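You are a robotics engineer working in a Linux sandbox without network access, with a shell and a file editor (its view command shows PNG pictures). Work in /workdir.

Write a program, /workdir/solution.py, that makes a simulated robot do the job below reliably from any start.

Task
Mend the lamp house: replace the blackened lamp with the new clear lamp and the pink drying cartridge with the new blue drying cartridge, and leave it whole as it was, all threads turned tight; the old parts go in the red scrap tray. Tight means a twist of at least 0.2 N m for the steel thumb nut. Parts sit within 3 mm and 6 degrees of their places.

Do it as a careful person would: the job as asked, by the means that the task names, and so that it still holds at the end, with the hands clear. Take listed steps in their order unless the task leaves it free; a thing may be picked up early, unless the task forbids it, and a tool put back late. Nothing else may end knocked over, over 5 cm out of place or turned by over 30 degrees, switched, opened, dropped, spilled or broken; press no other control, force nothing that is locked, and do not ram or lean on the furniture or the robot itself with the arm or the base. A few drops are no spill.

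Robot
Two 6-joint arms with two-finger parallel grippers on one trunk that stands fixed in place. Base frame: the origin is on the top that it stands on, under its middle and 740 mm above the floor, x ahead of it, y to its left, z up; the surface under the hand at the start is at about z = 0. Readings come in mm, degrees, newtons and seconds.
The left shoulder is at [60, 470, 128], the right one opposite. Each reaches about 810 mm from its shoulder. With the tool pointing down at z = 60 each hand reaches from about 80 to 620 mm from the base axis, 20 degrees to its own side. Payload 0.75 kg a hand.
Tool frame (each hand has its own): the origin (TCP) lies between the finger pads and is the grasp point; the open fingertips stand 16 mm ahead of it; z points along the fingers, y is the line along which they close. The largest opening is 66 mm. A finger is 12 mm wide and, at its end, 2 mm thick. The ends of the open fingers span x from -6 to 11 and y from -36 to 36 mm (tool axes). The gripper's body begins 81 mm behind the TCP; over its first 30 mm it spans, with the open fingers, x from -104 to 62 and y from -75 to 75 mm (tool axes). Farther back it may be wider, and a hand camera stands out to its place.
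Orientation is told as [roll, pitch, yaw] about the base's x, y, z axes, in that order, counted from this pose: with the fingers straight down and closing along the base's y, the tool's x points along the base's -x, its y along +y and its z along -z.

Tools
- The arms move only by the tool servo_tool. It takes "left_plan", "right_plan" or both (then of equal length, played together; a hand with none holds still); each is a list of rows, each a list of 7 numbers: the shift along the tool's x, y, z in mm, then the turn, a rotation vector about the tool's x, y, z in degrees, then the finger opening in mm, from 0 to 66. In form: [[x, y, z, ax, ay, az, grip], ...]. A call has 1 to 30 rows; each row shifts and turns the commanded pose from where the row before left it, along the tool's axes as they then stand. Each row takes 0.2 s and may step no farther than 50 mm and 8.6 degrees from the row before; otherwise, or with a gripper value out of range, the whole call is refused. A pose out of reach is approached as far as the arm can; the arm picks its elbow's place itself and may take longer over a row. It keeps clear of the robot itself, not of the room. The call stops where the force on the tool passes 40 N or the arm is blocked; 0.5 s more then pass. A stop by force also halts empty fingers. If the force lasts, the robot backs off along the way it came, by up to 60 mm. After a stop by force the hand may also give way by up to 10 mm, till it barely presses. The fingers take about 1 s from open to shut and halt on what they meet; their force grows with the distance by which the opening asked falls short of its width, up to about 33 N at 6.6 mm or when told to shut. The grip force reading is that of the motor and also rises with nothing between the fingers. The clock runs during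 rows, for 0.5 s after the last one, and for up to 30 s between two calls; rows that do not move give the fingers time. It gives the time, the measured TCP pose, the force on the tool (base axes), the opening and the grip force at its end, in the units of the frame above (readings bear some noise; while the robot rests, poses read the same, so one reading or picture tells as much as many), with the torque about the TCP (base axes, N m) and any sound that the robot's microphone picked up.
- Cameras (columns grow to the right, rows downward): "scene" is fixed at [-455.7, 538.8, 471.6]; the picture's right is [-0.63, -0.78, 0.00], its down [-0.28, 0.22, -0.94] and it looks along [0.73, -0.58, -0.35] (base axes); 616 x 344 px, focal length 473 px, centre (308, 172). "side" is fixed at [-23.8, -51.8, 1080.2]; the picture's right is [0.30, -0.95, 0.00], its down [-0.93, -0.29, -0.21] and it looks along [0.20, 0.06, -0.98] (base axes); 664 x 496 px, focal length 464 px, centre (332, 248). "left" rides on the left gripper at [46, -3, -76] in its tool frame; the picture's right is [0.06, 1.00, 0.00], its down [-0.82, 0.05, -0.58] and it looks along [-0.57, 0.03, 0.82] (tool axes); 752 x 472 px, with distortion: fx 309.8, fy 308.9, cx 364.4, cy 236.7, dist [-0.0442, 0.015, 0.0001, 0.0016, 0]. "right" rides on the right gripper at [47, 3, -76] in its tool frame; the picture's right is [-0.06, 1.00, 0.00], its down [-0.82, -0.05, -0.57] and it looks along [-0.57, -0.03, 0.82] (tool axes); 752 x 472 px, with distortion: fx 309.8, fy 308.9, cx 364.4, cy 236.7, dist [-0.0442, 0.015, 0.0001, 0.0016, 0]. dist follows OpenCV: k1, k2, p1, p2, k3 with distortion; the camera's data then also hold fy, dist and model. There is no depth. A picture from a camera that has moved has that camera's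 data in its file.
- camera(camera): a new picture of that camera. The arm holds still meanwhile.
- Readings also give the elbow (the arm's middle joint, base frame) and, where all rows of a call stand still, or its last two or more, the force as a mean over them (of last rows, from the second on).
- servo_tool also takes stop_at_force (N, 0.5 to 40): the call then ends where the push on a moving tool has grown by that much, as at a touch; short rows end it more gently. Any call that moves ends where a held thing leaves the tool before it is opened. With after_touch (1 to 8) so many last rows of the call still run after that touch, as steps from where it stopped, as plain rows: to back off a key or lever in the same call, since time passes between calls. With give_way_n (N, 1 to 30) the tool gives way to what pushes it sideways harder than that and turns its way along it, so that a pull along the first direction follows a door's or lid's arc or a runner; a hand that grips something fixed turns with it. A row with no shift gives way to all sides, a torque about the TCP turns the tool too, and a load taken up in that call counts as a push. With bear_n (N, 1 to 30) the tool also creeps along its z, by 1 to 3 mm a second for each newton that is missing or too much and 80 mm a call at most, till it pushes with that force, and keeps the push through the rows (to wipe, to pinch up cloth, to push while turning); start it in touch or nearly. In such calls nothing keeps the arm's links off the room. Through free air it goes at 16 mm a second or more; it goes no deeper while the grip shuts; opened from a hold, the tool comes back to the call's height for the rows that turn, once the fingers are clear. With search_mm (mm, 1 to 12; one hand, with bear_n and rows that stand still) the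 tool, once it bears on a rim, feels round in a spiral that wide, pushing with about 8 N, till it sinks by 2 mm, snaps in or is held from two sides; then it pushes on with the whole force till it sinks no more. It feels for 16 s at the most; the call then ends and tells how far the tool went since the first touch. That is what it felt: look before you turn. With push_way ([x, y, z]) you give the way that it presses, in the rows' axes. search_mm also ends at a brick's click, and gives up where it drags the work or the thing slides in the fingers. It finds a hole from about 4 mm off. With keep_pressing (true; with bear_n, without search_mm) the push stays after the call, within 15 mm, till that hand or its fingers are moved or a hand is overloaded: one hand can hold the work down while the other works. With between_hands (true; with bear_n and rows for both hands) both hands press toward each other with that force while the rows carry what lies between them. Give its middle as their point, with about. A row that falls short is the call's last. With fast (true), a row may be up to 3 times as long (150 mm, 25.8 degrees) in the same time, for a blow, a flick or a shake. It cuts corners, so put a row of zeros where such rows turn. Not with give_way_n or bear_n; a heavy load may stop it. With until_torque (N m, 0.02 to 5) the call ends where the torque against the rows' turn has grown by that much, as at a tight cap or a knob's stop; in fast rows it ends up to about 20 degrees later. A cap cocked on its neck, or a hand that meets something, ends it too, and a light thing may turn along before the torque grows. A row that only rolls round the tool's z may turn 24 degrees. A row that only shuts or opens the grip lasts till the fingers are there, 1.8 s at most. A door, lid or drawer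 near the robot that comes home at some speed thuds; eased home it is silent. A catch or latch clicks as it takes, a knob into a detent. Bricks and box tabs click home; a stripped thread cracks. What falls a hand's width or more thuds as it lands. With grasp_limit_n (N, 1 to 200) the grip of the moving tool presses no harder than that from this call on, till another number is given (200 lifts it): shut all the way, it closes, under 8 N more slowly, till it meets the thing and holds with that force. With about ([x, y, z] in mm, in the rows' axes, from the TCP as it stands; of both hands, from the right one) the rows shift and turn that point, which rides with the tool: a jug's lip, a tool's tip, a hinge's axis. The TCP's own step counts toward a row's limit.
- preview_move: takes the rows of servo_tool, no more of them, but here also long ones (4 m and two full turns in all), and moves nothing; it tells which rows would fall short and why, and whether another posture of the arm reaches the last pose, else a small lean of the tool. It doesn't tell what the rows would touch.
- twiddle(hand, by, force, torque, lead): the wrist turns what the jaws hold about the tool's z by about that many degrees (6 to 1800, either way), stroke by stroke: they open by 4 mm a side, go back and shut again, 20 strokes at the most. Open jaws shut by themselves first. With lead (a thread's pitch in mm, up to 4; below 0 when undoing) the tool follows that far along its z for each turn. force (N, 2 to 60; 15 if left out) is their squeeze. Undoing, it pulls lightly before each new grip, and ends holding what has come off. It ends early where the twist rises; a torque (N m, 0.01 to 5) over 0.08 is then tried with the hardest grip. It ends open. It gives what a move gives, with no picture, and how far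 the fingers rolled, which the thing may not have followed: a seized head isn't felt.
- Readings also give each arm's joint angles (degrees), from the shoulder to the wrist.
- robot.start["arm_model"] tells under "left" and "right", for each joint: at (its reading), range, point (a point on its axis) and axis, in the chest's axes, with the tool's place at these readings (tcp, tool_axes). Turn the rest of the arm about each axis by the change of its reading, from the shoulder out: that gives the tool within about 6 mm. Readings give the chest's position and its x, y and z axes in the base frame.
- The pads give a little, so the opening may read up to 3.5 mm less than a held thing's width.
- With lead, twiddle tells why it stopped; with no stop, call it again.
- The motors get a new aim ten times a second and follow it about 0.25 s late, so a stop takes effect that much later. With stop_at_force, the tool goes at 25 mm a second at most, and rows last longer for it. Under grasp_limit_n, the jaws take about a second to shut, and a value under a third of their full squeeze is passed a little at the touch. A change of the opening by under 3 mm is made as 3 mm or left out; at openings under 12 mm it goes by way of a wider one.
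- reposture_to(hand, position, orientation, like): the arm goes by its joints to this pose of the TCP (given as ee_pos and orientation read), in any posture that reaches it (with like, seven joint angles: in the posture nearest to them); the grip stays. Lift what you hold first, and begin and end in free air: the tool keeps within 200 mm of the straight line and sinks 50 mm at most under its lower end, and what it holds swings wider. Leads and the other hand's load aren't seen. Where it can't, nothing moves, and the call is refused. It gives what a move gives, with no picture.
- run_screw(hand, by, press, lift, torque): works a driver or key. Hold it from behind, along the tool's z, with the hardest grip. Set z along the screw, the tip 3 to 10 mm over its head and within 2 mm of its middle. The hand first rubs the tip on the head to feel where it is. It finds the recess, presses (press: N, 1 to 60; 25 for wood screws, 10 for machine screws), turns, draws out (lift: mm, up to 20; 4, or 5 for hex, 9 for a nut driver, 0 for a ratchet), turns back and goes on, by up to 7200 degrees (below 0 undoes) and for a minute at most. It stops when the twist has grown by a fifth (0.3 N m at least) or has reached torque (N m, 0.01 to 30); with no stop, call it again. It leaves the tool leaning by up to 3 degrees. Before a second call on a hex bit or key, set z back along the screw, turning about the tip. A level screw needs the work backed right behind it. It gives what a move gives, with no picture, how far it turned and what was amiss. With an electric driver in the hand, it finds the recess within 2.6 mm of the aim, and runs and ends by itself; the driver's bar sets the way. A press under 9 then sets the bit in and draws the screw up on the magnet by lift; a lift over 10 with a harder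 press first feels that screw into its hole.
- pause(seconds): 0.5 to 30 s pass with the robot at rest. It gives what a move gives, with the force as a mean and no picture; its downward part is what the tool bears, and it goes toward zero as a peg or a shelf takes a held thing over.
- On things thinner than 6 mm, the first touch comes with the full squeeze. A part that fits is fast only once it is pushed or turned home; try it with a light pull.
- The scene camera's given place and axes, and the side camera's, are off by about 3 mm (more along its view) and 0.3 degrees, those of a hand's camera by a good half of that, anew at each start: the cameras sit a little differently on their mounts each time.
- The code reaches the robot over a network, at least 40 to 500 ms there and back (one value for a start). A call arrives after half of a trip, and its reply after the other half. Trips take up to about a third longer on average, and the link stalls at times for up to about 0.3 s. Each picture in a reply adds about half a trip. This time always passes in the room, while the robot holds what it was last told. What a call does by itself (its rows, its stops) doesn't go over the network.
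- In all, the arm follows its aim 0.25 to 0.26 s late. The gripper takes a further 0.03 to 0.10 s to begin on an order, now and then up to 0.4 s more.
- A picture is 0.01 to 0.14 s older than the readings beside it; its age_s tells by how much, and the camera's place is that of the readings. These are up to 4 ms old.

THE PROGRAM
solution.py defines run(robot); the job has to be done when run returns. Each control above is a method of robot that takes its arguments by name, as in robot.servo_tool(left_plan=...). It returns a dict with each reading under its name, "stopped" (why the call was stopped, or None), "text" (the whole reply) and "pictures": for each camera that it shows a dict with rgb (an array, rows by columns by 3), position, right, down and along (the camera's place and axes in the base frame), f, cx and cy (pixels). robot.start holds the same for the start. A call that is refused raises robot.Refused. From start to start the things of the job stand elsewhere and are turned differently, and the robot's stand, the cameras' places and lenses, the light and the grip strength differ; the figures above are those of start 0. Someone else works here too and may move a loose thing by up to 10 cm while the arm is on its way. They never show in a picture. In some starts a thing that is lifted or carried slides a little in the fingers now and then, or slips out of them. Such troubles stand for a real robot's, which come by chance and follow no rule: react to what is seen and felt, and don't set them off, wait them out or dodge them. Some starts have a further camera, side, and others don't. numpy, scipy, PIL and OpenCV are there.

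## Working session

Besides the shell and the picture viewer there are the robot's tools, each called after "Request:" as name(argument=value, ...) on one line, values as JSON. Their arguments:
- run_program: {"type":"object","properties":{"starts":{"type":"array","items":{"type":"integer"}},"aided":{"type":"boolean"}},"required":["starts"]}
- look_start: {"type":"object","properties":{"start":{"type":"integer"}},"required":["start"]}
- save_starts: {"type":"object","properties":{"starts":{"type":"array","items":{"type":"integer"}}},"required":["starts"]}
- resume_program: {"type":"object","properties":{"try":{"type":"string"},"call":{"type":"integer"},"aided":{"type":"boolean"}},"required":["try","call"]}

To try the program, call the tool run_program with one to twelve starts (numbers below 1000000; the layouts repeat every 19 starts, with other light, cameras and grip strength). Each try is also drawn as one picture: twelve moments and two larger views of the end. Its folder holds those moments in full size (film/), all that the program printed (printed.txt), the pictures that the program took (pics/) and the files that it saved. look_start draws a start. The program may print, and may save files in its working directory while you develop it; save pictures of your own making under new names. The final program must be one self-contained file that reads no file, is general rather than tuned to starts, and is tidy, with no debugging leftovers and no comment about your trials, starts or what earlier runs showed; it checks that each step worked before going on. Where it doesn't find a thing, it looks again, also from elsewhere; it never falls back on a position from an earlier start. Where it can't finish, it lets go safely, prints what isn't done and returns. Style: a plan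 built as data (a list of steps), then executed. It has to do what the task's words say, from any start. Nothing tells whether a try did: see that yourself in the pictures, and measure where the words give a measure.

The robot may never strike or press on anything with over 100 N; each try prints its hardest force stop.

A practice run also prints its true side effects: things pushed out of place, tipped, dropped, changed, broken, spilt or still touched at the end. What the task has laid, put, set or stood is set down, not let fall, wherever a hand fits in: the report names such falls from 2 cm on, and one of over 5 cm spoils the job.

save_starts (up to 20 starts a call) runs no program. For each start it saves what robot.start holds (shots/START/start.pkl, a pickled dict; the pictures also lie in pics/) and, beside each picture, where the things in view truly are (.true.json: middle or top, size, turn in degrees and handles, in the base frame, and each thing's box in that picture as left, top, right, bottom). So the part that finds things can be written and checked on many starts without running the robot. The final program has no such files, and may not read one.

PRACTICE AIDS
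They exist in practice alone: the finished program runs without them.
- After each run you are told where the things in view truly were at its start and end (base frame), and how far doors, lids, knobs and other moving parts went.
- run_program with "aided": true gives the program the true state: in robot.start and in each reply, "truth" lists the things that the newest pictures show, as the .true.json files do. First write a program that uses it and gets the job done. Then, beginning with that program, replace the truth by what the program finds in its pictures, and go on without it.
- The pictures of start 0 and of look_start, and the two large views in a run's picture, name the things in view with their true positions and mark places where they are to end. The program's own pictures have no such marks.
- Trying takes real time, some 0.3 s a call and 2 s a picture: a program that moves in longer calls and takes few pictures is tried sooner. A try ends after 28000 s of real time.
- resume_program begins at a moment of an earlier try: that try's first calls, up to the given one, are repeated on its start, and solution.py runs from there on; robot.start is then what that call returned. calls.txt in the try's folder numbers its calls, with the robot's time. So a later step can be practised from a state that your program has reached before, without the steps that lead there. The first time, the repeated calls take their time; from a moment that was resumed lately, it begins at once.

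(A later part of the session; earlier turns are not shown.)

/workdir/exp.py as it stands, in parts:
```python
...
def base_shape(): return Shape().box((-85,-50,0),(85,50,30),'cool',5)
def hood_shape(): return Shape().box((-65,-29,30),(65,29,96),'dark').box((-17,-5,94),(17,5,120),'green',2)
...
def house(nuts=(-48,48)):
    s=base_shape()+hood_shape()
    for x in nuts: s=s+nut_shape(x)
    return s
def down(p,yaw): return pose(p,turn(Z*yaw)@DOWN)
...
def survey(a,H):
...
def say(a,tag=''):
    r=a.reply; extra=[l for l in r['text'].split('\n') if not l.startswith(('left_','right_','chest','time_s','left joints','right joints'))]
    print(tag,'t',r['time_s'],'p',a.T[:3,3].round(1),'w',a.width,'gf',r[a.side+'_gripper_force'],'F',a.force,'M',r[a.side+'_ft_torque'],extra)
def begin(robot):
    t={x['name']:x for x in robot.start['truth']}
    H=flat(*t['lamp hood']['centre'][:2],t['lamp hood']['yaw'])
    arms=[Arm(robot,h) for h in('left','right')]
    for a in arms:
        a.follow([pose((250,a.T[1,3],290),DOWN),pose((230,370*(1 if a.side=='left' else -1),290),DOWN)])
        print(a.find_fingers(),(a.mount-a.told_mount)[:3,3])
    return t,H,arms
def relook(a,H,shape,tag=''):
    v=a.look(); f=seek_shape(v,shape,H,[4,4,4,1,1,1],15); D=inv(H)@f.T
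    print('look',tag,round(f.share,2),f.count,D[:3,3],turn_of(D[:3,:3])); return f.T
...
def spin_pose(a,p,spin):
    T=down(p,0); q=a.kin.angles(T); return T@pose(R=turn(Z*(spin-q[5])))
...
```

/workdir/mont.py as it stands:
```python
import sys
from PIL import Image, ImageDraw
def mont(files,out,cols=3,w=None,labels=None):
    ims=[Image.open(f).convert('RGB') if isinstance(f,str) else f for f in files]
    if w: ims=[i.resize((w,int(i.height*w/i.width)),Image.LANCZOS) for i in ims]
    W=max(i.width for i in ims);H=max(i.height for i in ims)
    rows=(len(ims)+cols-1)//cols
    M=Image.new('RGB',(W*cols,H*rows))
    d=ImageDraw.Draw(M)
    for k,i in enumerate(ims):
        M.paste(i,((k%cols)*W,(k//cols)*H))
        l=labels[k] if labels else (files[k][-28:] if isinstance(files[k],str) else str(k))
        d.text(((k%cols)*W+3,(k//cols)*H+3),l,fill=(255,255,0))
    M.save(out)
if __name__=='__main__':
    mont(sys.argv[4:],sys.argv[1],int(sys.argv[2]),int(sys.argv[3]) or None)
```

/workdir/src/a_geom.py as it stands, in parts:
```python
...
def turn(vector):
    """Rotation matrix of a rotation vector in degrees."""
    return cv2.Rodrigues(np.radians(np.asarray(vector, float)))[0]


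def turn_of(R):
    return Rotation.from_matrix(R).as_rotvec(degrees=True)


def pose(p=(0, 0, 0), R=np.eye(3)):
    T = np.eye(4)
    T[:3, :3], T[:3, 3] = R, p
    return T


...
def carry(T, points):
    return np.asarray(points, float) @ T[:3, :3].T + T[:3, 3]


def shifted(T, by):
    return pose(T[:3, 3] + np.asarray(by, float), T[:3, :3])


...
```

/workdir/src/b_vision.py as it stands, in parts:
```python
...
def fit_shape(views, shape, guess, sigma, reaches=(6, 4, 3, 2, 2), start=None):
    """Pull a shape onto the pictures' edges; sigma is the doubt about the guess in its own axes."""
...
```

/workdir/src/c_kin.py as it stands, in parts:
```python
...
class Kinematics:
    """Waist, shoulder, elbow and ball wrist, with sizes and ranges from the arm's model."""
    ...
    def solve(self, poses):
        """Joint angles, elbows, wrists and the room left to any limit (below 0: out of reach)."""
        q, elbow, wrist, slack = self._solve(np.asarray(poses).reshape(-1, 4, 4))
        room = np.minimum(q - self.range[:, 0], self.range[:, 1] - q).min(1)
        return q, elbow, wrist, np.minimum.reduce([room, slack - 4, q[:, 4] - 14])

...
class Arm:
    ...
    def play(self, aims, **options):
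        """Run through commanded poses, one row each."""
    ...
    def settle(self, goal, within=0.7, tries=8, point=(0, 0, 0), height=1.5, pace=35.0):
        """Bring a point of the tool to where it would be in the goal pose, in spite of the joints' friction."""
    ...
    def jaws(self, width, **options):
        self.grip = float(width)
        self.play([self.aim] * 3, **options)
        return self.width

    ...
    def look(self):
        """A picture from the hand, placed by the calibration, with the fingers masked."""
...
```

Request:
run_program(starts=[15], aided=true)

```text
start 15: the program ran to its end; ended at 154 s after 98 calls; force stops 0; side effects: none; picture: runs/009_start15/film.png
truly, at the start (base frame, mm): lamp house base middle [152.0, 45.0, 52.0], turned -75.0 degrees; lamp hood middle [157.0, 46.0, 75.0], turned -75.0 degrees; blue drying cartridge middle [118.0, -113.0, 10.0], turned -4.0 degrees; clear lamp middle [361.0, -214.0, 14.0], turned -57.0 degrees; steel thumb nut middle [145.0, 93.0, 104.0], turned -75.0 degrees; steel thumb nut middle [169.0, 0.0, 104.0], turned -75.0 degrees; lamp scrap top [80.0, -240.0, 4.0], turned -90.0 degrees; leaflet middle [448.0, 81.0, 133.0], turned -74.0 degrees; spares holder middle [230.0, -240.0, 10.0], turned -90.0 degrees; red scrap tray middle [80.0, -240.0, 15.0], turned -90.0 degrees
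truly, at the end (base frame, mm): lamp house base middle [152.0, 45.0, 52.0], turned -75.0 degrees; lamp hood middle [157.0, 46.0, 75.0], turned -75.0 degrees; blue drying cartridge middle [118.0, -113.0, 10.0], turned -4.0 degrees; clear lamp middle [361.0, -214.0, 14.0], turned -57.0 degrees; steel thumb nut middle [145.0, 93.0, 110.0], turned -81.0 degrees; steel thumb nut middle [169.0, 0.0, 104.0], turned -75.0 degrees; lamp scrap top [80.0, -240.0, 4.0], turned -90.0 degrees; leaflet middle [448.0, 81.0, 133.0], turned -74.0 degrees; spares holder middle [230.0, -240.0, 10.0], turned -90.0 degrees; red scrap tray middle [80.0, -240.0, 15.0], turned -90.0 degrees
w 24.8 gf 32.7 F [ 0.8 -1.3  4.7] M [0.05, 0.01, 0.12] []
roll t 69.5 p [146.8  91.1 120.9] w 24.8 gf 33.2 F [ 2.7 -2.7  3.7] M [0.03, -0.14, -0.09] []
roll t 71.4 p [147.4  92.7 121. ] w 24.8 gf 32.8 F [1.4 0.8 6.1] M [-0.15, -0.15, -0.11] []
-118.56097533971715
True [-47.93  -1.24 120.15] nut (array([-48.  ,  -0.01,   3.09]), 0.11)
shut t 81.0 p [145.   92.3 120. ] w 24.8 gf 32.7 F [-0.4 -5.2  0.6] M [0.22, -0.13, 0.06] []
roll t 83.0 p [146.8  90.5 120.5] w 24.8 gf 32.7 F [ 0.2 -3.4 -0.7] M [-0.1, -0.2, -0.12] []
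roll t 85.0 p [147.8  92.9 120.7] w 24.8 gf 32.9 F [ 0.5 -3.4 -0.1] M [-0.08, -0.21, -0.14] []
-118.34083152809988
True [-49.04  -1.1  119.14] nut (array([-48.  ,  -0.01,   3.57]), 0.1)
shut t 94.5 p [145.4  92.2 118.9] w 24.8 gf 32.6 F [-0.1 -0.1  3.8] M [0.06, 0.11, 0.04] []
roll t 96.5 p [146.9  90.7 119.2] w 24.8 gf 32.8 F [ 0.1 -2.6  2.9] M [0.03, 0.06, -0.13] []
roll t 98.5 p [147.7  92.9 119.4] w 24.8 gf 33.0 F [ 0.7 -1.3  8. ] M [-0.07, -0.05, -0.13] []
-118.4972815868374
True [-48.19  -0.34 121.15] nut (array([-48.  ,  -0.02,   4.19]), 0.14)
shut t 109.6 p [146.   92.2 121. ] w 24.8 gf 33.2 F [ 0.1 -2.   0.1] M [0.11, 0.04, 0.11] []
roll t 111.5 p [146.6  91.4 121.2] w 24.8 gf 33.2 F [ 2.7 -7.2 -0.3] M [0.22, -0.2, -0.15] []
roll t 113.5 p [146.9  92.4 121.5] w 24.8 gf 32.8 F [ 3.6 -7.   0.3] M [0.39, 0.09, -0.13] []
-118.39622027457055
True [-48.7   -1.37 120.22] nut (array([-48.01,  -0.03,   5.85]), 0.11)
shut t 121.9 p [145.1  92.4 119.7] w 24.8 gf 33.6 F [-2.3  7.6  1. ] M [-0.09, 0.0, 0.04] []
roll t 123.9 p [146.8  90.3 119.9] w 24.8 gf 33.0 F [0.1 0.5 1.2] M [-0.06, -0.18, -0.1] []
roll t 125.9 p [147.8  93.1 120.2] w 24.8 gf 32.9 F [-0.5  5.1  4.5] M [-0.02, -0.11, -0.13] []
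-118.46557853384247
True [-48.23  -0.77 119.07] nut (array([-47.99,  -0.04,   6.05]), 0.16)
shut t 134.4 p [145.7  92.3 118.9] w 24.8 gf 32.9 F [ 0.9 -4.  -0.6] M [0.09, -0.06, 0.11] []
roll t 136.4 p [146.8  91.1 119.4] w 24.8 gf 33.2 F [ 2.2 -3.5  0.1] M [-0.05, 0.1, -0.1] []
roll t 138.4 p [147.   92.5 119.5] w 24.8 gf 33.4 F [ 2.  -4.1  0.9] M [0.06, -0.03, -0.13] []
-118.35607249802143
True [-48.63  -0.85 119.92] nut (array([-47.97,  -0.06,   6.73]), 0.14)
shut t 145.6 p [145.2  92.2 119.9] w 24.8 gf 32.7 F [0.1 3.3 0.7] M [-0.12, 0.04, -0.06] []
roll t 147.6 p [146.8  90.5 120.4] w 24.8 gf 32.1 F [ 1.2  0.  -0.3] M [-0.06, -0.07, -0.13] []
roll t 149.6 p [147.5  92.9 120.7] w 24.8 gf 33.3 F [0.2 4.4 0.7] M [-0.03, -0.15, -0.14] []
-118.42431489812154
```

```bash
cd /workdir && grep -v '^cal' runs/009*/printed.txt | head -34; ls runs/009*/pics | tr '\n' ' '
```

```text
True [-2.13  0.74  3.11]
True [-0.62  2.03  1.1 ]
0.9361702127659575
0.8825065274151436
0.8794788273615635
look  0.81 310 [-0.74 -0.47 -0.03] [-0.02 -0.2  -0.06]
True
look  0.78 283 [ 0.08  0.06 -0.02] [-0.05  0.02 -0.  ]
True [-47.94  -0.59 120.36] nut (array([-47.98,  -0.01,   1.53]), 0.12)
shut t 39.2 p [145.9  92.1 119.9] w 24.8 gf 33.0 F [ 1.1 -2.5  6.1] M [0.24, 0.05, 0.15] []
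roll t 41.1 p [146.7  91.3 120.3] w 24.8 gf 32.9 F [ 2.6 -0.5  3.3] M [0.0, -0.22, -0.1] []
roll t 43.1 p [146.9  92.5 120.4] w 24.8 gf 32.9 F [ 2.8 -2.   7.2] M [0.05, -0.13, -0.14] []
-118.51734126843128
True [-48.31  -1.57 120.31] nut (array([-47.98,  -0.05,   2.97]), 0.15)
shut t 54.9 p [145.   92.4 120.2] w 24.8 gf 32.9 F [-0.5 -0.6  0.5] M [0.0, -0.07, 0.03] []
roll t 56.8 p [146.8  90.5 120.5] w 24.8 gf 32.9 F [ 1.4 -1.2 -1.7] M [-0.01, -0.33, -0.14] []
roll t 58.9 p [147.6  93.  120.9] w 24.8 gf 33.4 F [ 0.7  2.5 -0.4] M [-0.23, -0.15, -0.1] []
-118.57287932848268
True [-48.23  -0.87 121.  ] nut (array([-47.96,  -0.02,   2.22]), 0.14)
shut t 67.5 p [145.6  92.1 120.6] w 24.8 gf 32.7 F [ 0.8 -1.3  4.7] M [0.05, 0.01, 0.12] []
roll t 69.5 p [146.8  91.1 120.9] w 24.8 gf 33.2 F [ 2.7 -2.7  3.7] M [0.03, -0.14, -0.09] []
roll t 71.4 p [147.4  92.7 121. ] w 24.8 gf 32.8 F [1.4 0.8 6.1] M [-0.15, -0.15, -0.11] []
-118.56097533971715
True [-47.93  -1.24 120.15] nut (array([-48.  ,  -0.01,   3.09]), 0.11)
shut t 81.0 p [145.   92.3 120. ] w 24.8 gf 32.7 F [-0.4 -5.2  0.6] M [0.22, -0.13, 0.06] []
roll t 83.0 p [146.8  90.5 120.5] w 24.8 gf 32.7 F [ 0.2 -3.4 -0.7] M [-0.1, -0.2, -0.12] []
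roll t 85.0 p [147.8  92.9 120.7] w 24.8 gf 32.9 F [ 0.5 -3.4 -0.1] M [-0.08, -0.21, -0.14] []
-118.34083152809988
True [-49.04  -1.1  119.14] nut (array([-48.  ,  -0.01,   3.57]), 0.1)
shut t 94.5 p [145.4  92.2 118.9] w 24.8 gf 32.6 F [-0.1 -0.1  3.8] M [0.06, 0.11, 0.04] []
roll t 96.5 p [146.9  90.7 119.2] w 24.8 gf 32.8 F [ 0.1 -2.6  2.9] M [0.03, 0.06, -0.13] []
roll t 98.5 p [147.7  92.9 119.4] w 24.8 gf 33.0 F [ 0.7 -1.3  8. ] M [-0.07, -0.05, -0.13] []
-118.4972815868374
True [-48.19  -0.34 121.15] nut (array([-48.  ,  -0.02,   4.19]), 0.14)
000_left.json 000_left.png 000_right.json 000_right.png 000_scene.json 000_scene.png 000_side.json 000_side.png 002_left.json 002_left.png 005_right.json 005_right.png 007_left.json 007_left.png 010_left.json 010_left.png 012_left.json 012_left.png 015_left.json 015_left.png 022_left.json 022_left.png 028_left.json 028_left.png 042_left.json 042_left.png 052_left.json 052_left.png 063_left.json 063_left.png 074_left.json 074_left.png 087_left.json 087_left.png 097_left.json 097_left.png 107_left.json 107_left.png 115_left.json 115_left.png 
```

```bash
cd /workdir && python3 mont.py v/a.png 2 752 runs/009*/pics/015_left.png runs/009*/pics/022_left.png runs/009*/pics/028_left.png runs/009*/pics/115_left.png
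```

```text
(no output)
```

View /workdir/v/a.png

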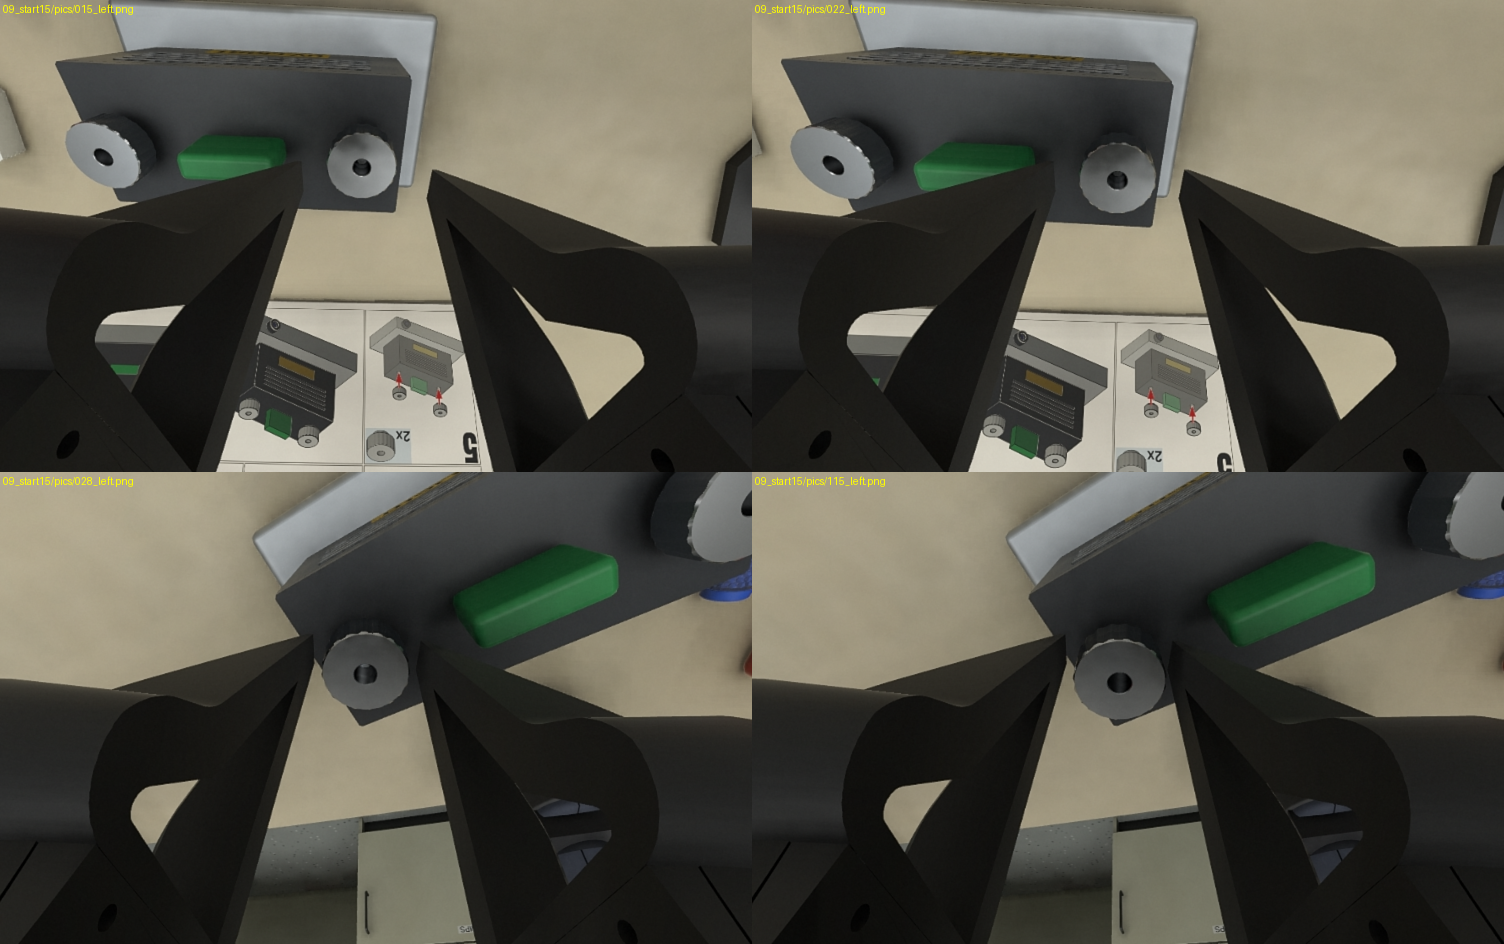

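```bash
cd /workdir && cat >> exp.py <<'E'
def screw(a,deg,rise=0,step=22,**k):
    n=int(np.ceil(abs(deg)/step)); A=a.aim
    rows=[shifted(A,(0,0,rise*(i+1)/n))@pose(R=turn(Z*deg*(i+1)/n)) for i in range(n)]
    return a.play(rows+rows[-1:],**k)
def save(robot,name,**k):
    pickle.dump(k,open('/workdir/state_%s.pkl'%name,'wb'))
def arm_state(a): return {k:v for k,v in a.__dict__.items() if k not in('robot','kin','reply')}|{'kin':a.kin.__dict__}
def arm_from(robot,s):
    a=Arm.__new__(Arm); a.__dict__.update(s); a.kin=Kinematics.__new__(Kinematics); a.kin.__dict__.update(s['kin']); a.robot=robot; return a
E
cat > solution.py <<'E'
import sys; sys.path.insert(0,'/workdir')
from exp import *
def run(robot):
    t,H,(a,b)=begin(robot)
    H=survey(a,H)
    G=lambda x,y,z,yaw:H@down((x,y,z),yaw)
    for k,x in enumerate((-48,48)):
        a.grip=40
        a.go(G(x,0,150,90)); H=relook(a,H,house((-48,48)[k:]))
        print(a.settle(G(x,0,137,90))); H=relook(a,H,house((-48,48)[k:]))
        a.jaws(33)
        for i in range(13):
            z=120+min(i*.92,9)*.8
            P=spin_pose(a,carry(H,(x,0,z)),165)
            if i==0: a.go(shifted(P,(0,0,15)))
            ok=a.settle(P@pose((-1,0,0)),within=1.1,pace=10)
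            a.jaws(0); z0=a.T[2,3]; w=a.width
            screw(a,-330,1); z1=a.T[2,3]; f1=a.force[2]; s=a.reply['text'].count('sound') and a.reply['text'][-200:]
            z2=z1
            if i>=6:
                A=a.aim; a.play([shifted(A,(0,0,2.5)),shifted(A,(0,0,5))]+[shifted(A,(0,0,5))]*2); z2=a.T[2,3]
                v=a.look(); f=fit_shape([v],base_shape()+hood_shape(),H,[4,4,4,2,2,2]); D=inv(H)@f.T
                print('   house',D[:3,3],turn_of(D[:3,:3]),round(f.share,2),'F',a.force[2])
            print(i,ok,'w',w,a.width,'z',round(z0,1),round(z1-z0,1),round(z2-z1,1),f1,s)
            if z2-z1>3: break
            if i>=6: a.play([A]*2)
            a.jaws(33); screw(a,330,0)
        a.go(shifted(a.T,(0,0,30)),pace=8,stop_at_force=12); say(a,'lifted'); a.look()
        P=G(x,95,60,90); a.go(shifted(P,(0,0,100))); a.go(P); a.look()
        a.go(shifted(P,(0,0,-45)),pace=4,stop_at_force=5); say(a,'down'); a.look()
        a.jaws(40); a.go(shifted(P,(0,0,100))); a.look()
    a.go(G(0,0,160,0)); H=relook(a,H,house(()))
    print(a.settle(G(0,0,140,0))); H=relook(a,H,house(()))
    a.jaws(30); a.settle(G(0,0,118,0)@pose((-2,0,0)),pace=10); a.jaws(0); say(a,'hood')
    for i in range(4):
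        a.go(shifted(a.T,(0,0,28)),pace=6); say(a,'up'); a.look()
    robot.camera(camera='scene')
    P=G(0,-120,160,0)
    a.go(shifted(P,(0,0,70))); a.go(P); a.go(shifted(P,(0,0,-85)),pace=4,stop_at_force=5); say(a,'down'); a.look()
    a.jaws(40); a.go(shifted(P,(0,0,40)))
    for p,yaw in[((0,0,170),0),((0,20,140),90),((0,-20,140),-90),((20,0,140),180),((-20,0,140),0)]:
        T=G(*p,yaw)
        if a.kin.solve(T)[3][0]>1: a.go(T,rest=2); H=relook(a,H,base_shape())
    robot.camera(camera='scene'); robot.camera(camera='side')
    a.go(G(0,0,170,0))
    save(robot,'open15',H=H,a=arm_state(a),b=arm_state(b))
E
```

```text
(no output)
```

Request:
run_program(starts=[15], aided=true)

```text
start 15: the program ran to its end; ended at 503 s after 288 calls; force stops 0; side effects: lamp hood is still touched; picture: runs/010_start15/film.png
truly, at the start (base frame, mm): lamp house base middle [152.0, 45.0, 52.0], turned -75.0 degrees; lamp hood middle [157.0, 46.0, 75.0], turned -75.0 degrees; blue drying cartridge middle [118.0, -113.0, 10.0], turned -4.0 degrees; clear lamp middle [361.0, -214.0, 14.0], turned -57.0 degrees; steel thumb nut middle [145.0, 93.0, 104.0], turned -75.0 degrees; steel thumb nut middle [169.0, 0.0, 104.0], turned -75.0 degrees; lamp scrap top [80.0, -240.0, 4.0], turned -90.0 degrees; leaflet middle [448.0, 81.0, 133.0], turned -74.0 degrees; spares holder middle [230.0, -240.0, 10.0], turned -90.0 degrees; red scrap tray middle [80.0, -240.0, 15.0], turned -90.0 degrees
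truly, at the end (base frame, mm): lamp house base middle [153.0, 64.0, 52.0], turned -69.0 degrees; lamp hood middle [93.0, 28.0, 55.0], turned -64.0 degrees; blue drying cartridge middle [118.0, -113.0, 10.0], turned -4.0 degrees; clear lamp middle [361.0, -214.0, 14.0], turned -57.0 degrees; steel thumb nut middle [288.0, 246.0, 13.0], turned -161.0 degrees; steel thumb nut middle [168.0, -582.0, 5.0], turned 167.0 degrees; blackened lamp middle [151.0, 81.0, 59.0], turned -69.0 degrees; pink drying cartridge middle [165.0, 46.0, 54.0], turned -69.0 degrees; lamp scrap top [80.0, -240.0, 4.0], turned -90.0 degrees; leaflet middle [448.0, 81.0, 133.0], turned -74.0 degrees; spares holder middle [230.0, -240.0, 10.0], turned -90.0 degrees; red scrap tray middle [80.0, -240.0, 15.0], turned -90.0 degrees
f 0.0 F [ 0.4 -0.6 -3.4] M [-0.06, 0.02, 0.02] []
down t 226.4 p [237.7 113.9  17.8] w 33.2 gf 0.0 F [0.  0.1 3.4] M [0.05, 0.05, -0.01] []
look  0.77 274 [-0.4  -1.37 -0.02] [ 0.01  0.47 -0.08]
True
look  0.75 257 [0.08 0.3  0.25] [-0.03 -0.04  0.01]
0 True w 24.2 24.2 z 118.9 1.2 0.0 -1.8 0
1 True w 24.2 24.2 z 121.1 1.0 0.0 0.4 0
2 True w 24.2 24.2 z 121.3 0.9 0.0 -1.0 0
3 True w 24.2 24.2 z 122.9 1.0 0.0 0.7 0
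4 True w 24.2 24.2 z 124.2 0.7 0.0 0.1 0
5 True w 24.2 24.2 z 123.6 0.9 0.0 -3.4 0
   house [ 0.76 -1.27 -0.22] [ 0.09 -0.46 -0.11] 0.76 F -4.8
6 True w 24.5 24.2 z 123.4 1.0 1.1 -0.1 0
   house [ 0.85 -1.27 -0.31] [ 0.1  -0.46 -0.13] 0.76 F -3.8
7 True w 24.8 24.8 z 127.0 0.3 2.3 -1.7 0
   house [-0.    0.61 -0.41] [-0.4   0.08  0.02] 0.04 F -4.8
8 True w 24.5 0.0 z 127.3 1.1 1.4 -0.5 0
   house [-0.52  1.44  0.03] [0.86 0.22 0.65] 0.07 F -2.6
9 True w 0.0 0.0 z 128.2 0.7 1.4 -0.8 0
   house [-0.43  1.23 -0.51] [0.87 0.57 0.71] 0.08 F -2.6
10 True w 0.0 0.0 z 127.7 -0.7 1.5 -0.3 0
   house [-0.06  1.41 -1.92] [0.92 0.64 0.23] 0.07 F -4.0
11 True w 0.0 0.0 z 126.7 0.2 1.3 -2.1 0
   house [-1.02  1.11 -0.71] [ 0.33 -0.19  1.01] 0.07 F -3.3
12 True w 0.0 0.0 z 128.1 0.2 1.1 -0.4 0
lifted t 430.1 p [169.3  -2.5 157.9] w 32.9 gf 0.0 F [-0.4  2.7 -3.2] M [-0.09, -0.08, 0.06] []
down t 443.1 p [263.9   4.4  21.9] w 32.9 gf 0.0 F [ 1.2 -2.2  2.1] M [0.08, 0.07, -0.11] []
look  0.77 162 [-8.82  7.83 -0.21] [ 0.33 -0.4   6.51]
True
look  0.99 193 [-8.28 -0.23 -0.13] [-0.02  0.43  0.16]
hood t 466.3 p [160.1  61.  119.4] w 9.3 gf 33.2 F [-0.1  2.8  2.9] M [-0.16, -0.03, 0.09] []
up t 468.4 p [159.6  61.5 141.5] w 9.3 gf 33.2 F [ 0.5  0.7 -6.8] M [-0.1, -0.01, 0.02] []
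up t 470.1 p [160.2  59.9 165.9] w 9.3 gf 32.9 F [-0.1  2.5 -5.5] M [-0.13, 0.02, 0.09] []
up t 472.0 p [160.9  58.4 192.4] w 9.3 gf 32.8 F [-0.2  4.2 -5.6] M [-0.11, 0.02, -0.03] []
up t 473.8 p [161.4  55.3 221. ] w 9.3 gf 33.2 F [-1.4  9.7 -6.2] M [-0.12, -0.02, 0.1] []
down t 478.3 p [ 54.3  43.  179.1] w 11.8 gf 33.3 F [-0.4  2.6  4. ] M [-0.31, 0.35, -0.09] ["stopped in row 4 (left hand): the force on the tool changed by as much as was asked; the commanded pose now lies on the row's line, as far along as the tool got"]
look  0.71 79 [ 0.28  0.45 -1.04] [-0.09 -0.05  0.24]
look  0.95 108 [-1.72 -1.73  1.23] [-0.21 -0.14  0.09]
look  0.75 91 [ 1.97  0.72 -0.07] [ 0.25 -0.03 -0.06]
look  0.75 122 [-1.78 -1.94 -0.7 ] [-0.1  -0.05  0.04]
look  0.81 84 [ 1.38  3.14 -0.03] [-0.12  0.04 -0.05]
```

```bash
cd /workdir && grep -v '^cal' runs/010*/printed.txt | head -36 | cut -c1-220; ls runs/010*/pics | grep png | tr '\n' ' '
```

```text
True [-2.14  0.74  3.06]
True [-0.63  2.03  1.09]
0.9361702127659575
0.8821989528795812
0.8762214983713354
look  0.82 309 [-0.43 -0.04  0.13] [-0.01 -0.19 -0.04]
True
look  0.79 288 [-0.18 -0.33  0.09] [-0.06  0.02  0.  ]
0 True w 24.2 24.2 z 119.5 0.7 0.0 4.0 0
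1 True w 24.2 24.2 z 120.1 0.8 0.0 -0.9 0
2 True w 24.2 24.2 z 122.4 0.8 0.0 1.3 0
3 True w 24.2 24.2 z 123.3 0.4 0.0 4.6 0
4 True w 24.2 24.2 z 124.2 0.8 0.0 0.0 0
5 True w 24.2 24.2 z 123.6 0.9 0.0 0.1 0
   house [ 0.52 -1.    0.14] [0.15 0.45 0.02] 0.87 F -4.4
6 True w 24.2 24.2 z 124.3 0.8 1.1 0.0 0
   house [ 0.57 -1.02  0.28] [ 0.14  0.42 -0.01] 0.88 F -4.6
7 True w 24.2 24.2 z 125.4 0.0 1.4 0.7 0
   house [ 0.89 -1.02 -0.03] [ 0.16  0.29 -0.01] 0.87 F -4.7
8 True w 24.2 24.2 z 126.8 -0.0 0.5 -0.9 0
   house [ 0.8  -0.98  0.02] [0.16 0.37 0.06] 0.91 F -3.8
9 True w 24.2 24.2 z 127.5 0.2 1.6 -1.3 0
   house [ 0.71 -0.91  0.14] [0.11 0.15 0.01] 0.87 F -2.1
10 True w 24.2 24.2 z 128.2 0.5 1.3 -0.1 0
   house [ 0.95 -1.32  0.11] [ 0.13  0.23 -0.14] 0.89 F -4.8
11 True w 24.2 24.2 z 127.4 0.5 1.3 1.7 0
   house [ 0.38 -1.02  0.02] [ 0.17  0.4  -0.14] 0.87 F -2.9
12 True w 24.2 24.2 z 128.4 0.2 0.8 -0.7 0
lifted t 213.7 p [145.9  92.3 157.3] w 33.2 gf 0.0 F [ 0.4 -0.6 -3.4] M [-0.06, 0.02, 0.02] []
down t 226.4 p [237.7 113.9  17.8] w 33.2 gf 0.0 F [0.  0.1 3.4] M [0.05, 0.05, -0.01] []
look  0.77 274 [-0.4  -1.37 -0.02] [ 0.01  0.47 -0.08]
True
look  0.75 257 [0.08 0.3  0.25] [-0.03 -0.04  0.01]
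0 True w 24.2 24.2 z 118.9 1.2 0.0 -1.8 0
1 True w 24.2 24.2 z 121.1 1.0 0.0 0.4 0
2 True w 24.2 24.2 z 121.3 0.9 0.0 -1.0 0
000_left.png 000_right.png 000_scene.png 000_side.png 002_left.png 005_right.png 007_left.png 010_left.png 012_left.png 015_left.png 020_left.png 079_left.png 090_left.png 100_left.png 109_left.png 118_left.png 129_left.png 138_left.png 144_left.png 149_left.png 151_left.png 154_left.png 156_left.png 159_left.png 211_left.png 220_left.png 229_left.png 243_left.png 253_left.png 262_left.png 271_left.png 276_left.png 281_left.png 283_left.png 286_left.png 288_left.png 295_left.png 305_left.png 307_left.png 309_left.png 311_left.png 312_scene.png 316_left.png 320_left.png 322_left.png 324_left.png 326_left.png 329_left.png 330_scene.png 331_side.png 
```

View /workdir/runs/010_start15/film.png

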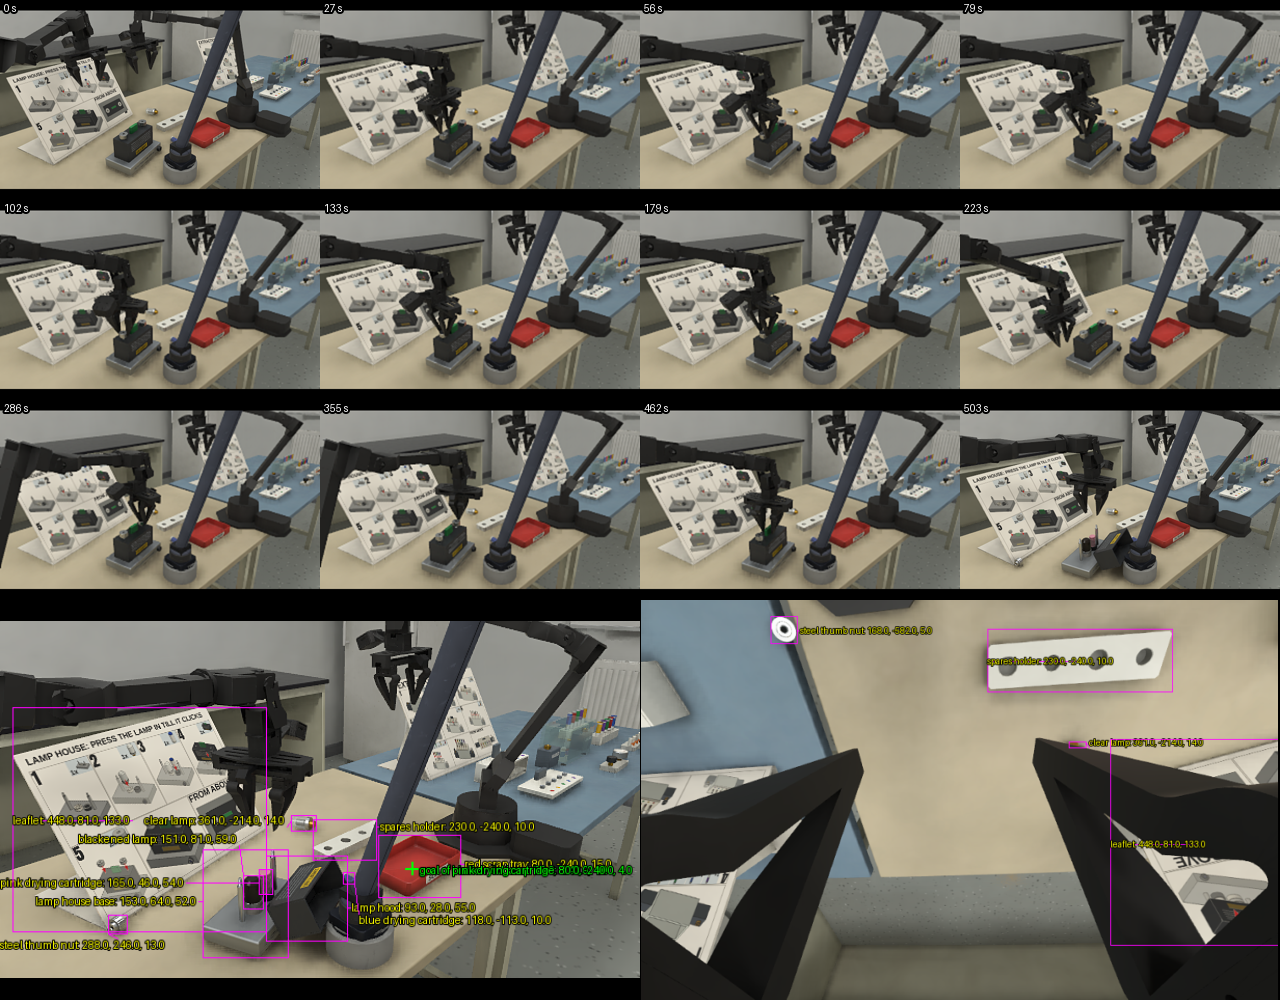

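```bash
cd /workdir && P=runs/010_start15/pics; python3 - <<'E'
from dev import *
P='runs/010_start15/pics/'
ims=[Image.open(P+'%03d_left.png'%i).crop((220,80,520,320)).resize((450,360)) for i in (79,90,100,109,118,129,138,144,211,220,229,243)]
W=Image.new('RGB',(450*4,360*3))
for k,im in enumerate(ims): W.paste(im,(450*(k%4),360*(k//4)))
W.save('v/a.png')
E
python3 mont.py v/b.png 3 600 $P/305_left.png $P/311_left.png $P/320_left.png $P/322_left.png $P/324_left.png $P/326_left.png
```

```text
(no output)
```

View /workdir/v/a.png

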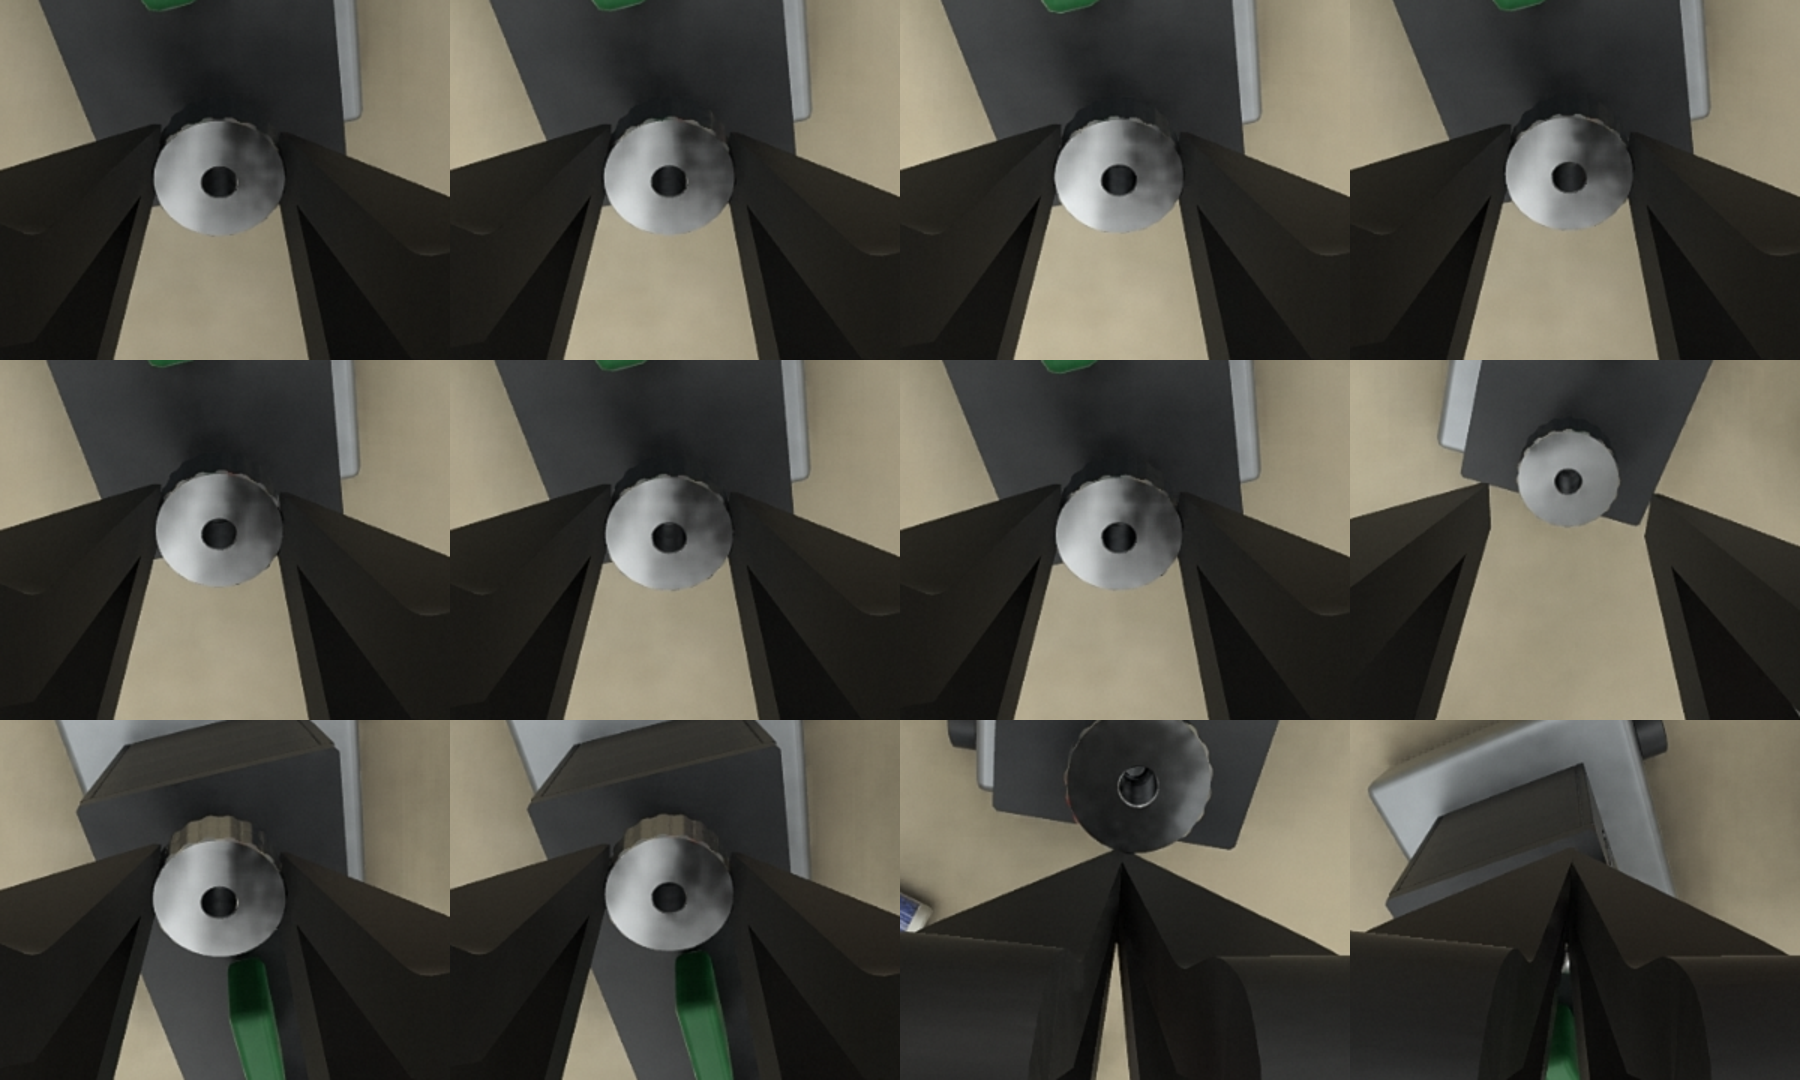

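View /workdir/v/b.png

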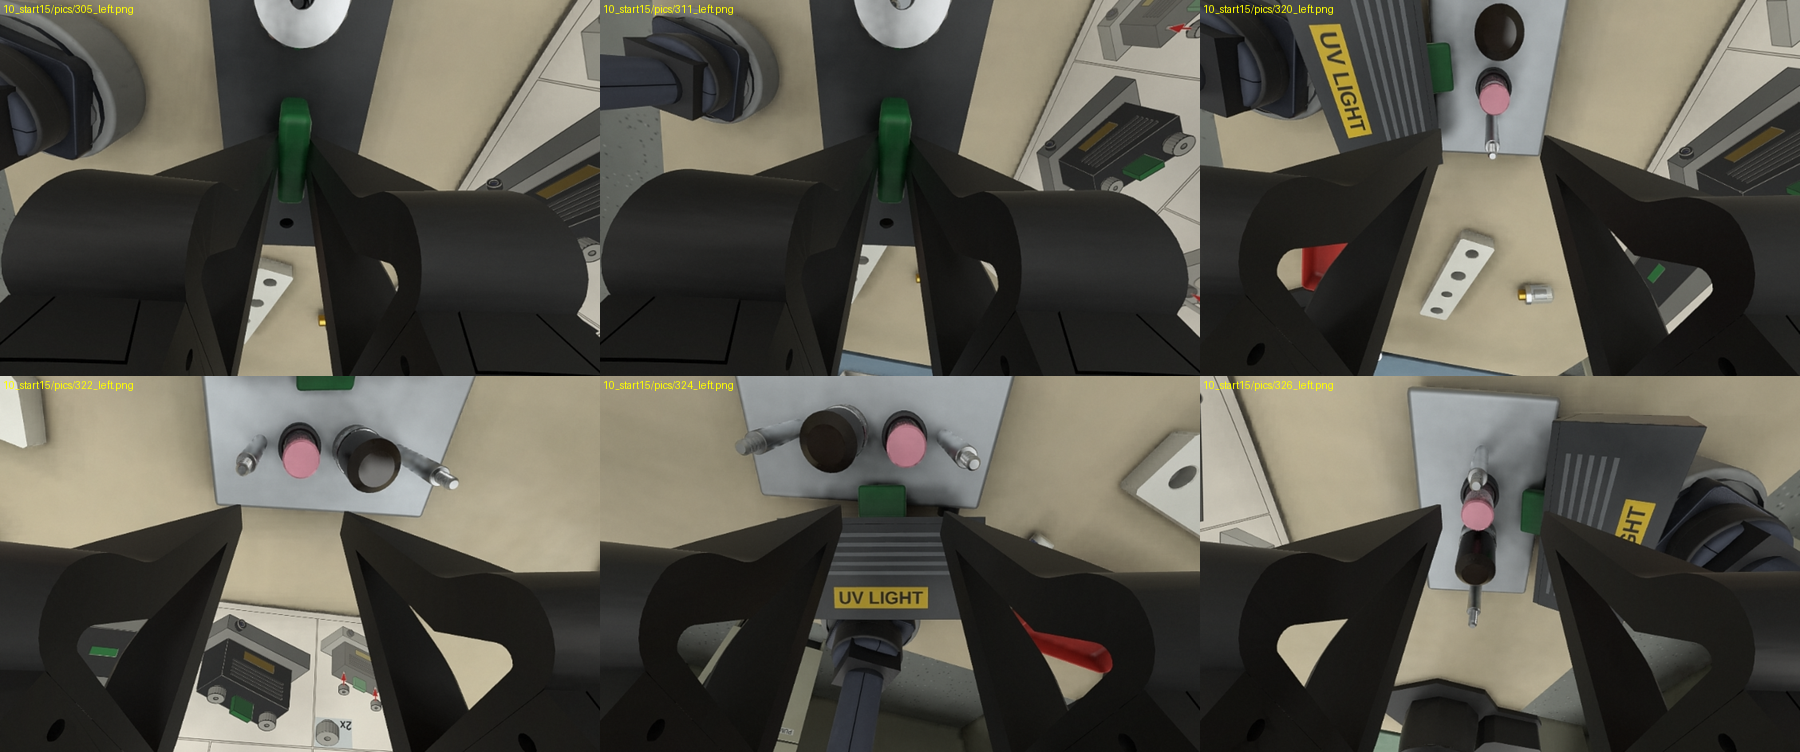

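```bash
cd /workdir && sed -n 208,232p runs/010*/calls.txt | cut -c1-200; ls runs/010*/ runs/010*/film
```

```text
208 383.2 s servo_tool
209 384.5 s servo_tool
210 385.7 s servo_tool
211 387.3 s servo_tool
212 391.1 s servo_tool
213 392.4 s servo_tool
214 392.5 s camera
215 393.5 s servo_tool
216 395.1 s servo_tool
217 398.9 s servo_tool
218 400.1 s servo_tool
219 401.7 s servo_tool
220 405.4 s servo_tool
221 406.8 s servo_tool
222 406.9 s camera
223 408.0 s servo_tool
224 409.6 s servo_tool
225 413.3 s servo_tool
226 414.5 s servo_tool
227 416.1 s servo_tool
228 419.9 s servo_tool
229 421.3 s servo_tool
230 421.3 s camera
231 422.4 s servo_tool
232 424.1 s servo_tool
runs/010_start15/:
calls.txt
film
film.png
pics
printed.txt
solution.py

runs/010_start15/film:
00_0s.png
01_27s.png
02_56s.png
03_79s.png
04_102s.png
05_133s.png
06_179s.png
07_223s.png
08_286s.png
09_355s.png
10_462s.png
11_503s.png
```

```bash
cd /workdir && awk '{print $1,$2,$4}' runs/010*/calls.txt | sed -n 170,206p | tr '\n' ';'; echo; grep -v '^cal' runs/010*/printed.txt | sed -n 36,52p | cut -c1-200
```

```text
170 322.5 servo_tool;171 323.7 servo_tool;172 325.1 servo_tool;173 329.0 servo_tool;174 330.3 servo_tool;175 330.4 camera;176 331.4 servo_tool;177 332.8 servo_tool;178 336.6 servo_tool;179 337.8 servo_tool;180 339.1 servo_tool;181 342.9 servo_tool;182 344.2 servo_tool;183 344.3 camera;184 345.3 servo_tool;185 346.5 servo_tool;186 350.3 servo_tool;187 351.4 servo_tool;188 352.8 servo_tool;189 355.4 servo_tool;190 356.7 servo_tool;191 356.8 camera;192 357.8 servo_tool;193 359.4 servo_tool;194 361.8 servo_tool;195 362.6 servo_tool;196 364.0 servo_tool;197 365.2 servo_tool;198 366.4 servo_tool;199 367.5 servo_tool;200 368.7 servo_tool;201 370.3 servo_tool;202 374.2 servo_tool;203 375.6 servo_tool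;204 375.6 camera;205 376.6 servo_tool;206 378.2 servo_tool;
2 True w 24.2 24.2 z 121.3 0.9 0.0 -1.0 0
3 True w 24.2 24.2 z 122.9 1.0 0.0 0.7 0
4 True w 24.2 24.2 z 124.2 0.7 0.0 0.1 0
5 True w 24.2 24.2 z 123.6 0.9 0.0 -3.4 0
   house [ 0.76 -1.27 -0.22] [ 0.09 -0.46 -0.11] 0.76 F -4.8
6 True w 24.5 24.2 z 123.4 1.0 1.1 -0.1 0
   house [ 0.85 -1.27 -0.31] [ 0.1  -0.46 -0.13] 0.76 F -3.8
7 True w 24.8 24.8 z 127.0 0.3 2.3 -1.7 0
   house [-0.    0.61 -0.41] [-0.4   0.08  0.02] 0.04 F -4.8
8 True w 24.5 0.0 z 127.3 1.1 1.4 -0.5 0
   house [-0.52  1.44  0.03] [0.86 0.22 0.65] 0.07 F -2.6
9 True w 0.0 0.0 z 128.2 0.7 1.4 -0.8 0
   house [-0.43  1.23 -0.51] [0.87 0.57 0.71] 0.08 F -2.6
10 True w 0.0 0.0 z 127.7 -0.7 1.5 -0.3 0
   house [-0.06  1.41 -1.92] [0.92 0.64 0.23] 0.07 F -4.0
11 True w 0.0 0.0 z 126.7 0.2 1.3 -2.1 0
   house [-1.02  1.11 -0.71] [ 0.33 -0.19  1.01] 0.07 F -3.3
```

```bash
cd /workdir && cat > solution.py <<'E'
import numpy as np
def run(robot):
    def say(r,tag): print(tag,r['time_s'],r['left_ee_pos'],r['left_orientation'],r['left_gripper_width'],r['left_gripper_force'],r['left_force'],r['left_ft_torque'],r['stopped'])
    robot.camera(camera='left')
    r=robot.servo_tool(left_plan=[[0,0,0,0,0,0,0]]*3); say(r,'shut'); robot.camera(camera='left')
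    for i in range(7):
        r=robot.servo_tool(left_plan=[[0,0,-.07,0,0,-22,0]]*2); say(r,i); robot.camera(camera='left')
E
```

```text
(no output)
```

Request:
resume_program(try="runs/010_start15", call=187, aided=true)

```text
start 15: the program ran to its end; ended at 361 s after 17 calls; force stops 0; side effects: lamp nut1 is still touched; picture: runs/011_start15/film.png
truly, at the start (base frame, mm): lamp house base middle [152.0, 45.0, 52.0], turned -75.0 degrees; lamp hood middle [157.0, 46.0, 75.0], turned -75.0 degrees; blue drying cartridge middle [118.0, -113.0, 10.0], turned -4.0 degrees; clear lamp middle [361.0, -214.0, 14.0], turned -57.0 degrees; steel thumb nut middle [145.0, 93.0, 104.0], turned -75.0 degrees; steel thumb nut middle [169.0, 0.0, 104.0], turned -75.0 degrees; lamp scrap top [80.0, -240.0, 4.0], turned -90.0 degrees; leaflet middle [448.0, 81.0, 133.0], turned -74.0 degrees; spares holder middle [230.0, -240.0, 10.0], turned -90.0 degrees; red scrap tray middle [80.0, -240.0, 15.0], turned -90.0 degrees
truly, at the end (base frame, mm): lamp house base middle [169.0, 50.0, 52.0], turned -78.0 degrees; lamp hood middle [175.0, 51.0, 75.0], turned -78.0 degrees; blue drying cartridge middle [118.0, -113.0, 10.0], turned -4.0 degrees; clear lamp middle [361.0, -214.0, 14.0], turned -57.0 degrees; steel thumb nut middle [164.0, 98.0, 111.0], turned -109.0 degrees; steel thumb nut middle [185.0, 3.0, 111.0], turned 58.0 degrees; lamp scrap top [80.0, -240.0, 4.0], turned -90.0 degrees; leaflet middle [448.0, 81.0, 133.0], turned -74.0 degrees; spares holder middle [230.0, -240.0, 10.0], turned -90.0 degrees; red scrap tray middle [80.0, -240.0, 15.0], turned -90.0 degrees
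shut 352.9 [178.0, 9.4, 126.6] [-4.2, -2.6, 116.4] 24.5 32.4 [1.3, -4.8, 1.5] [0.04, 0.13, 0.11] None
0 354.0 [177.6, 8.7, 126.2] [-4.6, 0.9, 158.5] 24.8 33.0 [0.1, -6.5, 1.5] [-0.04, -0.02, -0.56] None
1 355.1 [174.4, 6.4, 126.2] [-2.2, 3.8, -157.5] 25.1 32.9 [-0.3, -4.2, -0.2] [0.11, 0.06, -0.37] None
2 356.1 [189.7, 8.8, 126.5] [1.7, 4.3, -112.2] 24.2 33.0 [5.8, -3.0, -0.3] [-0.02, 0.1, -0.46] None
3 357.2 [195.0, 9.5, 127.1] [4.7, 1.6, -67.3] 23.9 33.0 [6.1, -3.0, 0.6] [-0.31, -0.24, -0.14] None
4 358.3 [200.9, 15.3, 127.2] [5.6, -1.6, -22.4] 23.9 33.1 [5.7, 2.7, -0.3] [-0.1, -0.07, -0.1] None
5 359.4 [201.3, 22.3, 127.5] [4.7, -5.6, 21.4] 23.9 33.0 [5.2, 5.1, 5.6] [0.01, 0.06, -0.21] None
6 360.6 [198.8, 22.7, 127.8] [0.0, -7.0, 65.8] 23.6 32.9 [3.2, 10.3, 7.3] [-0.09, -0.06, -0.2] None
```

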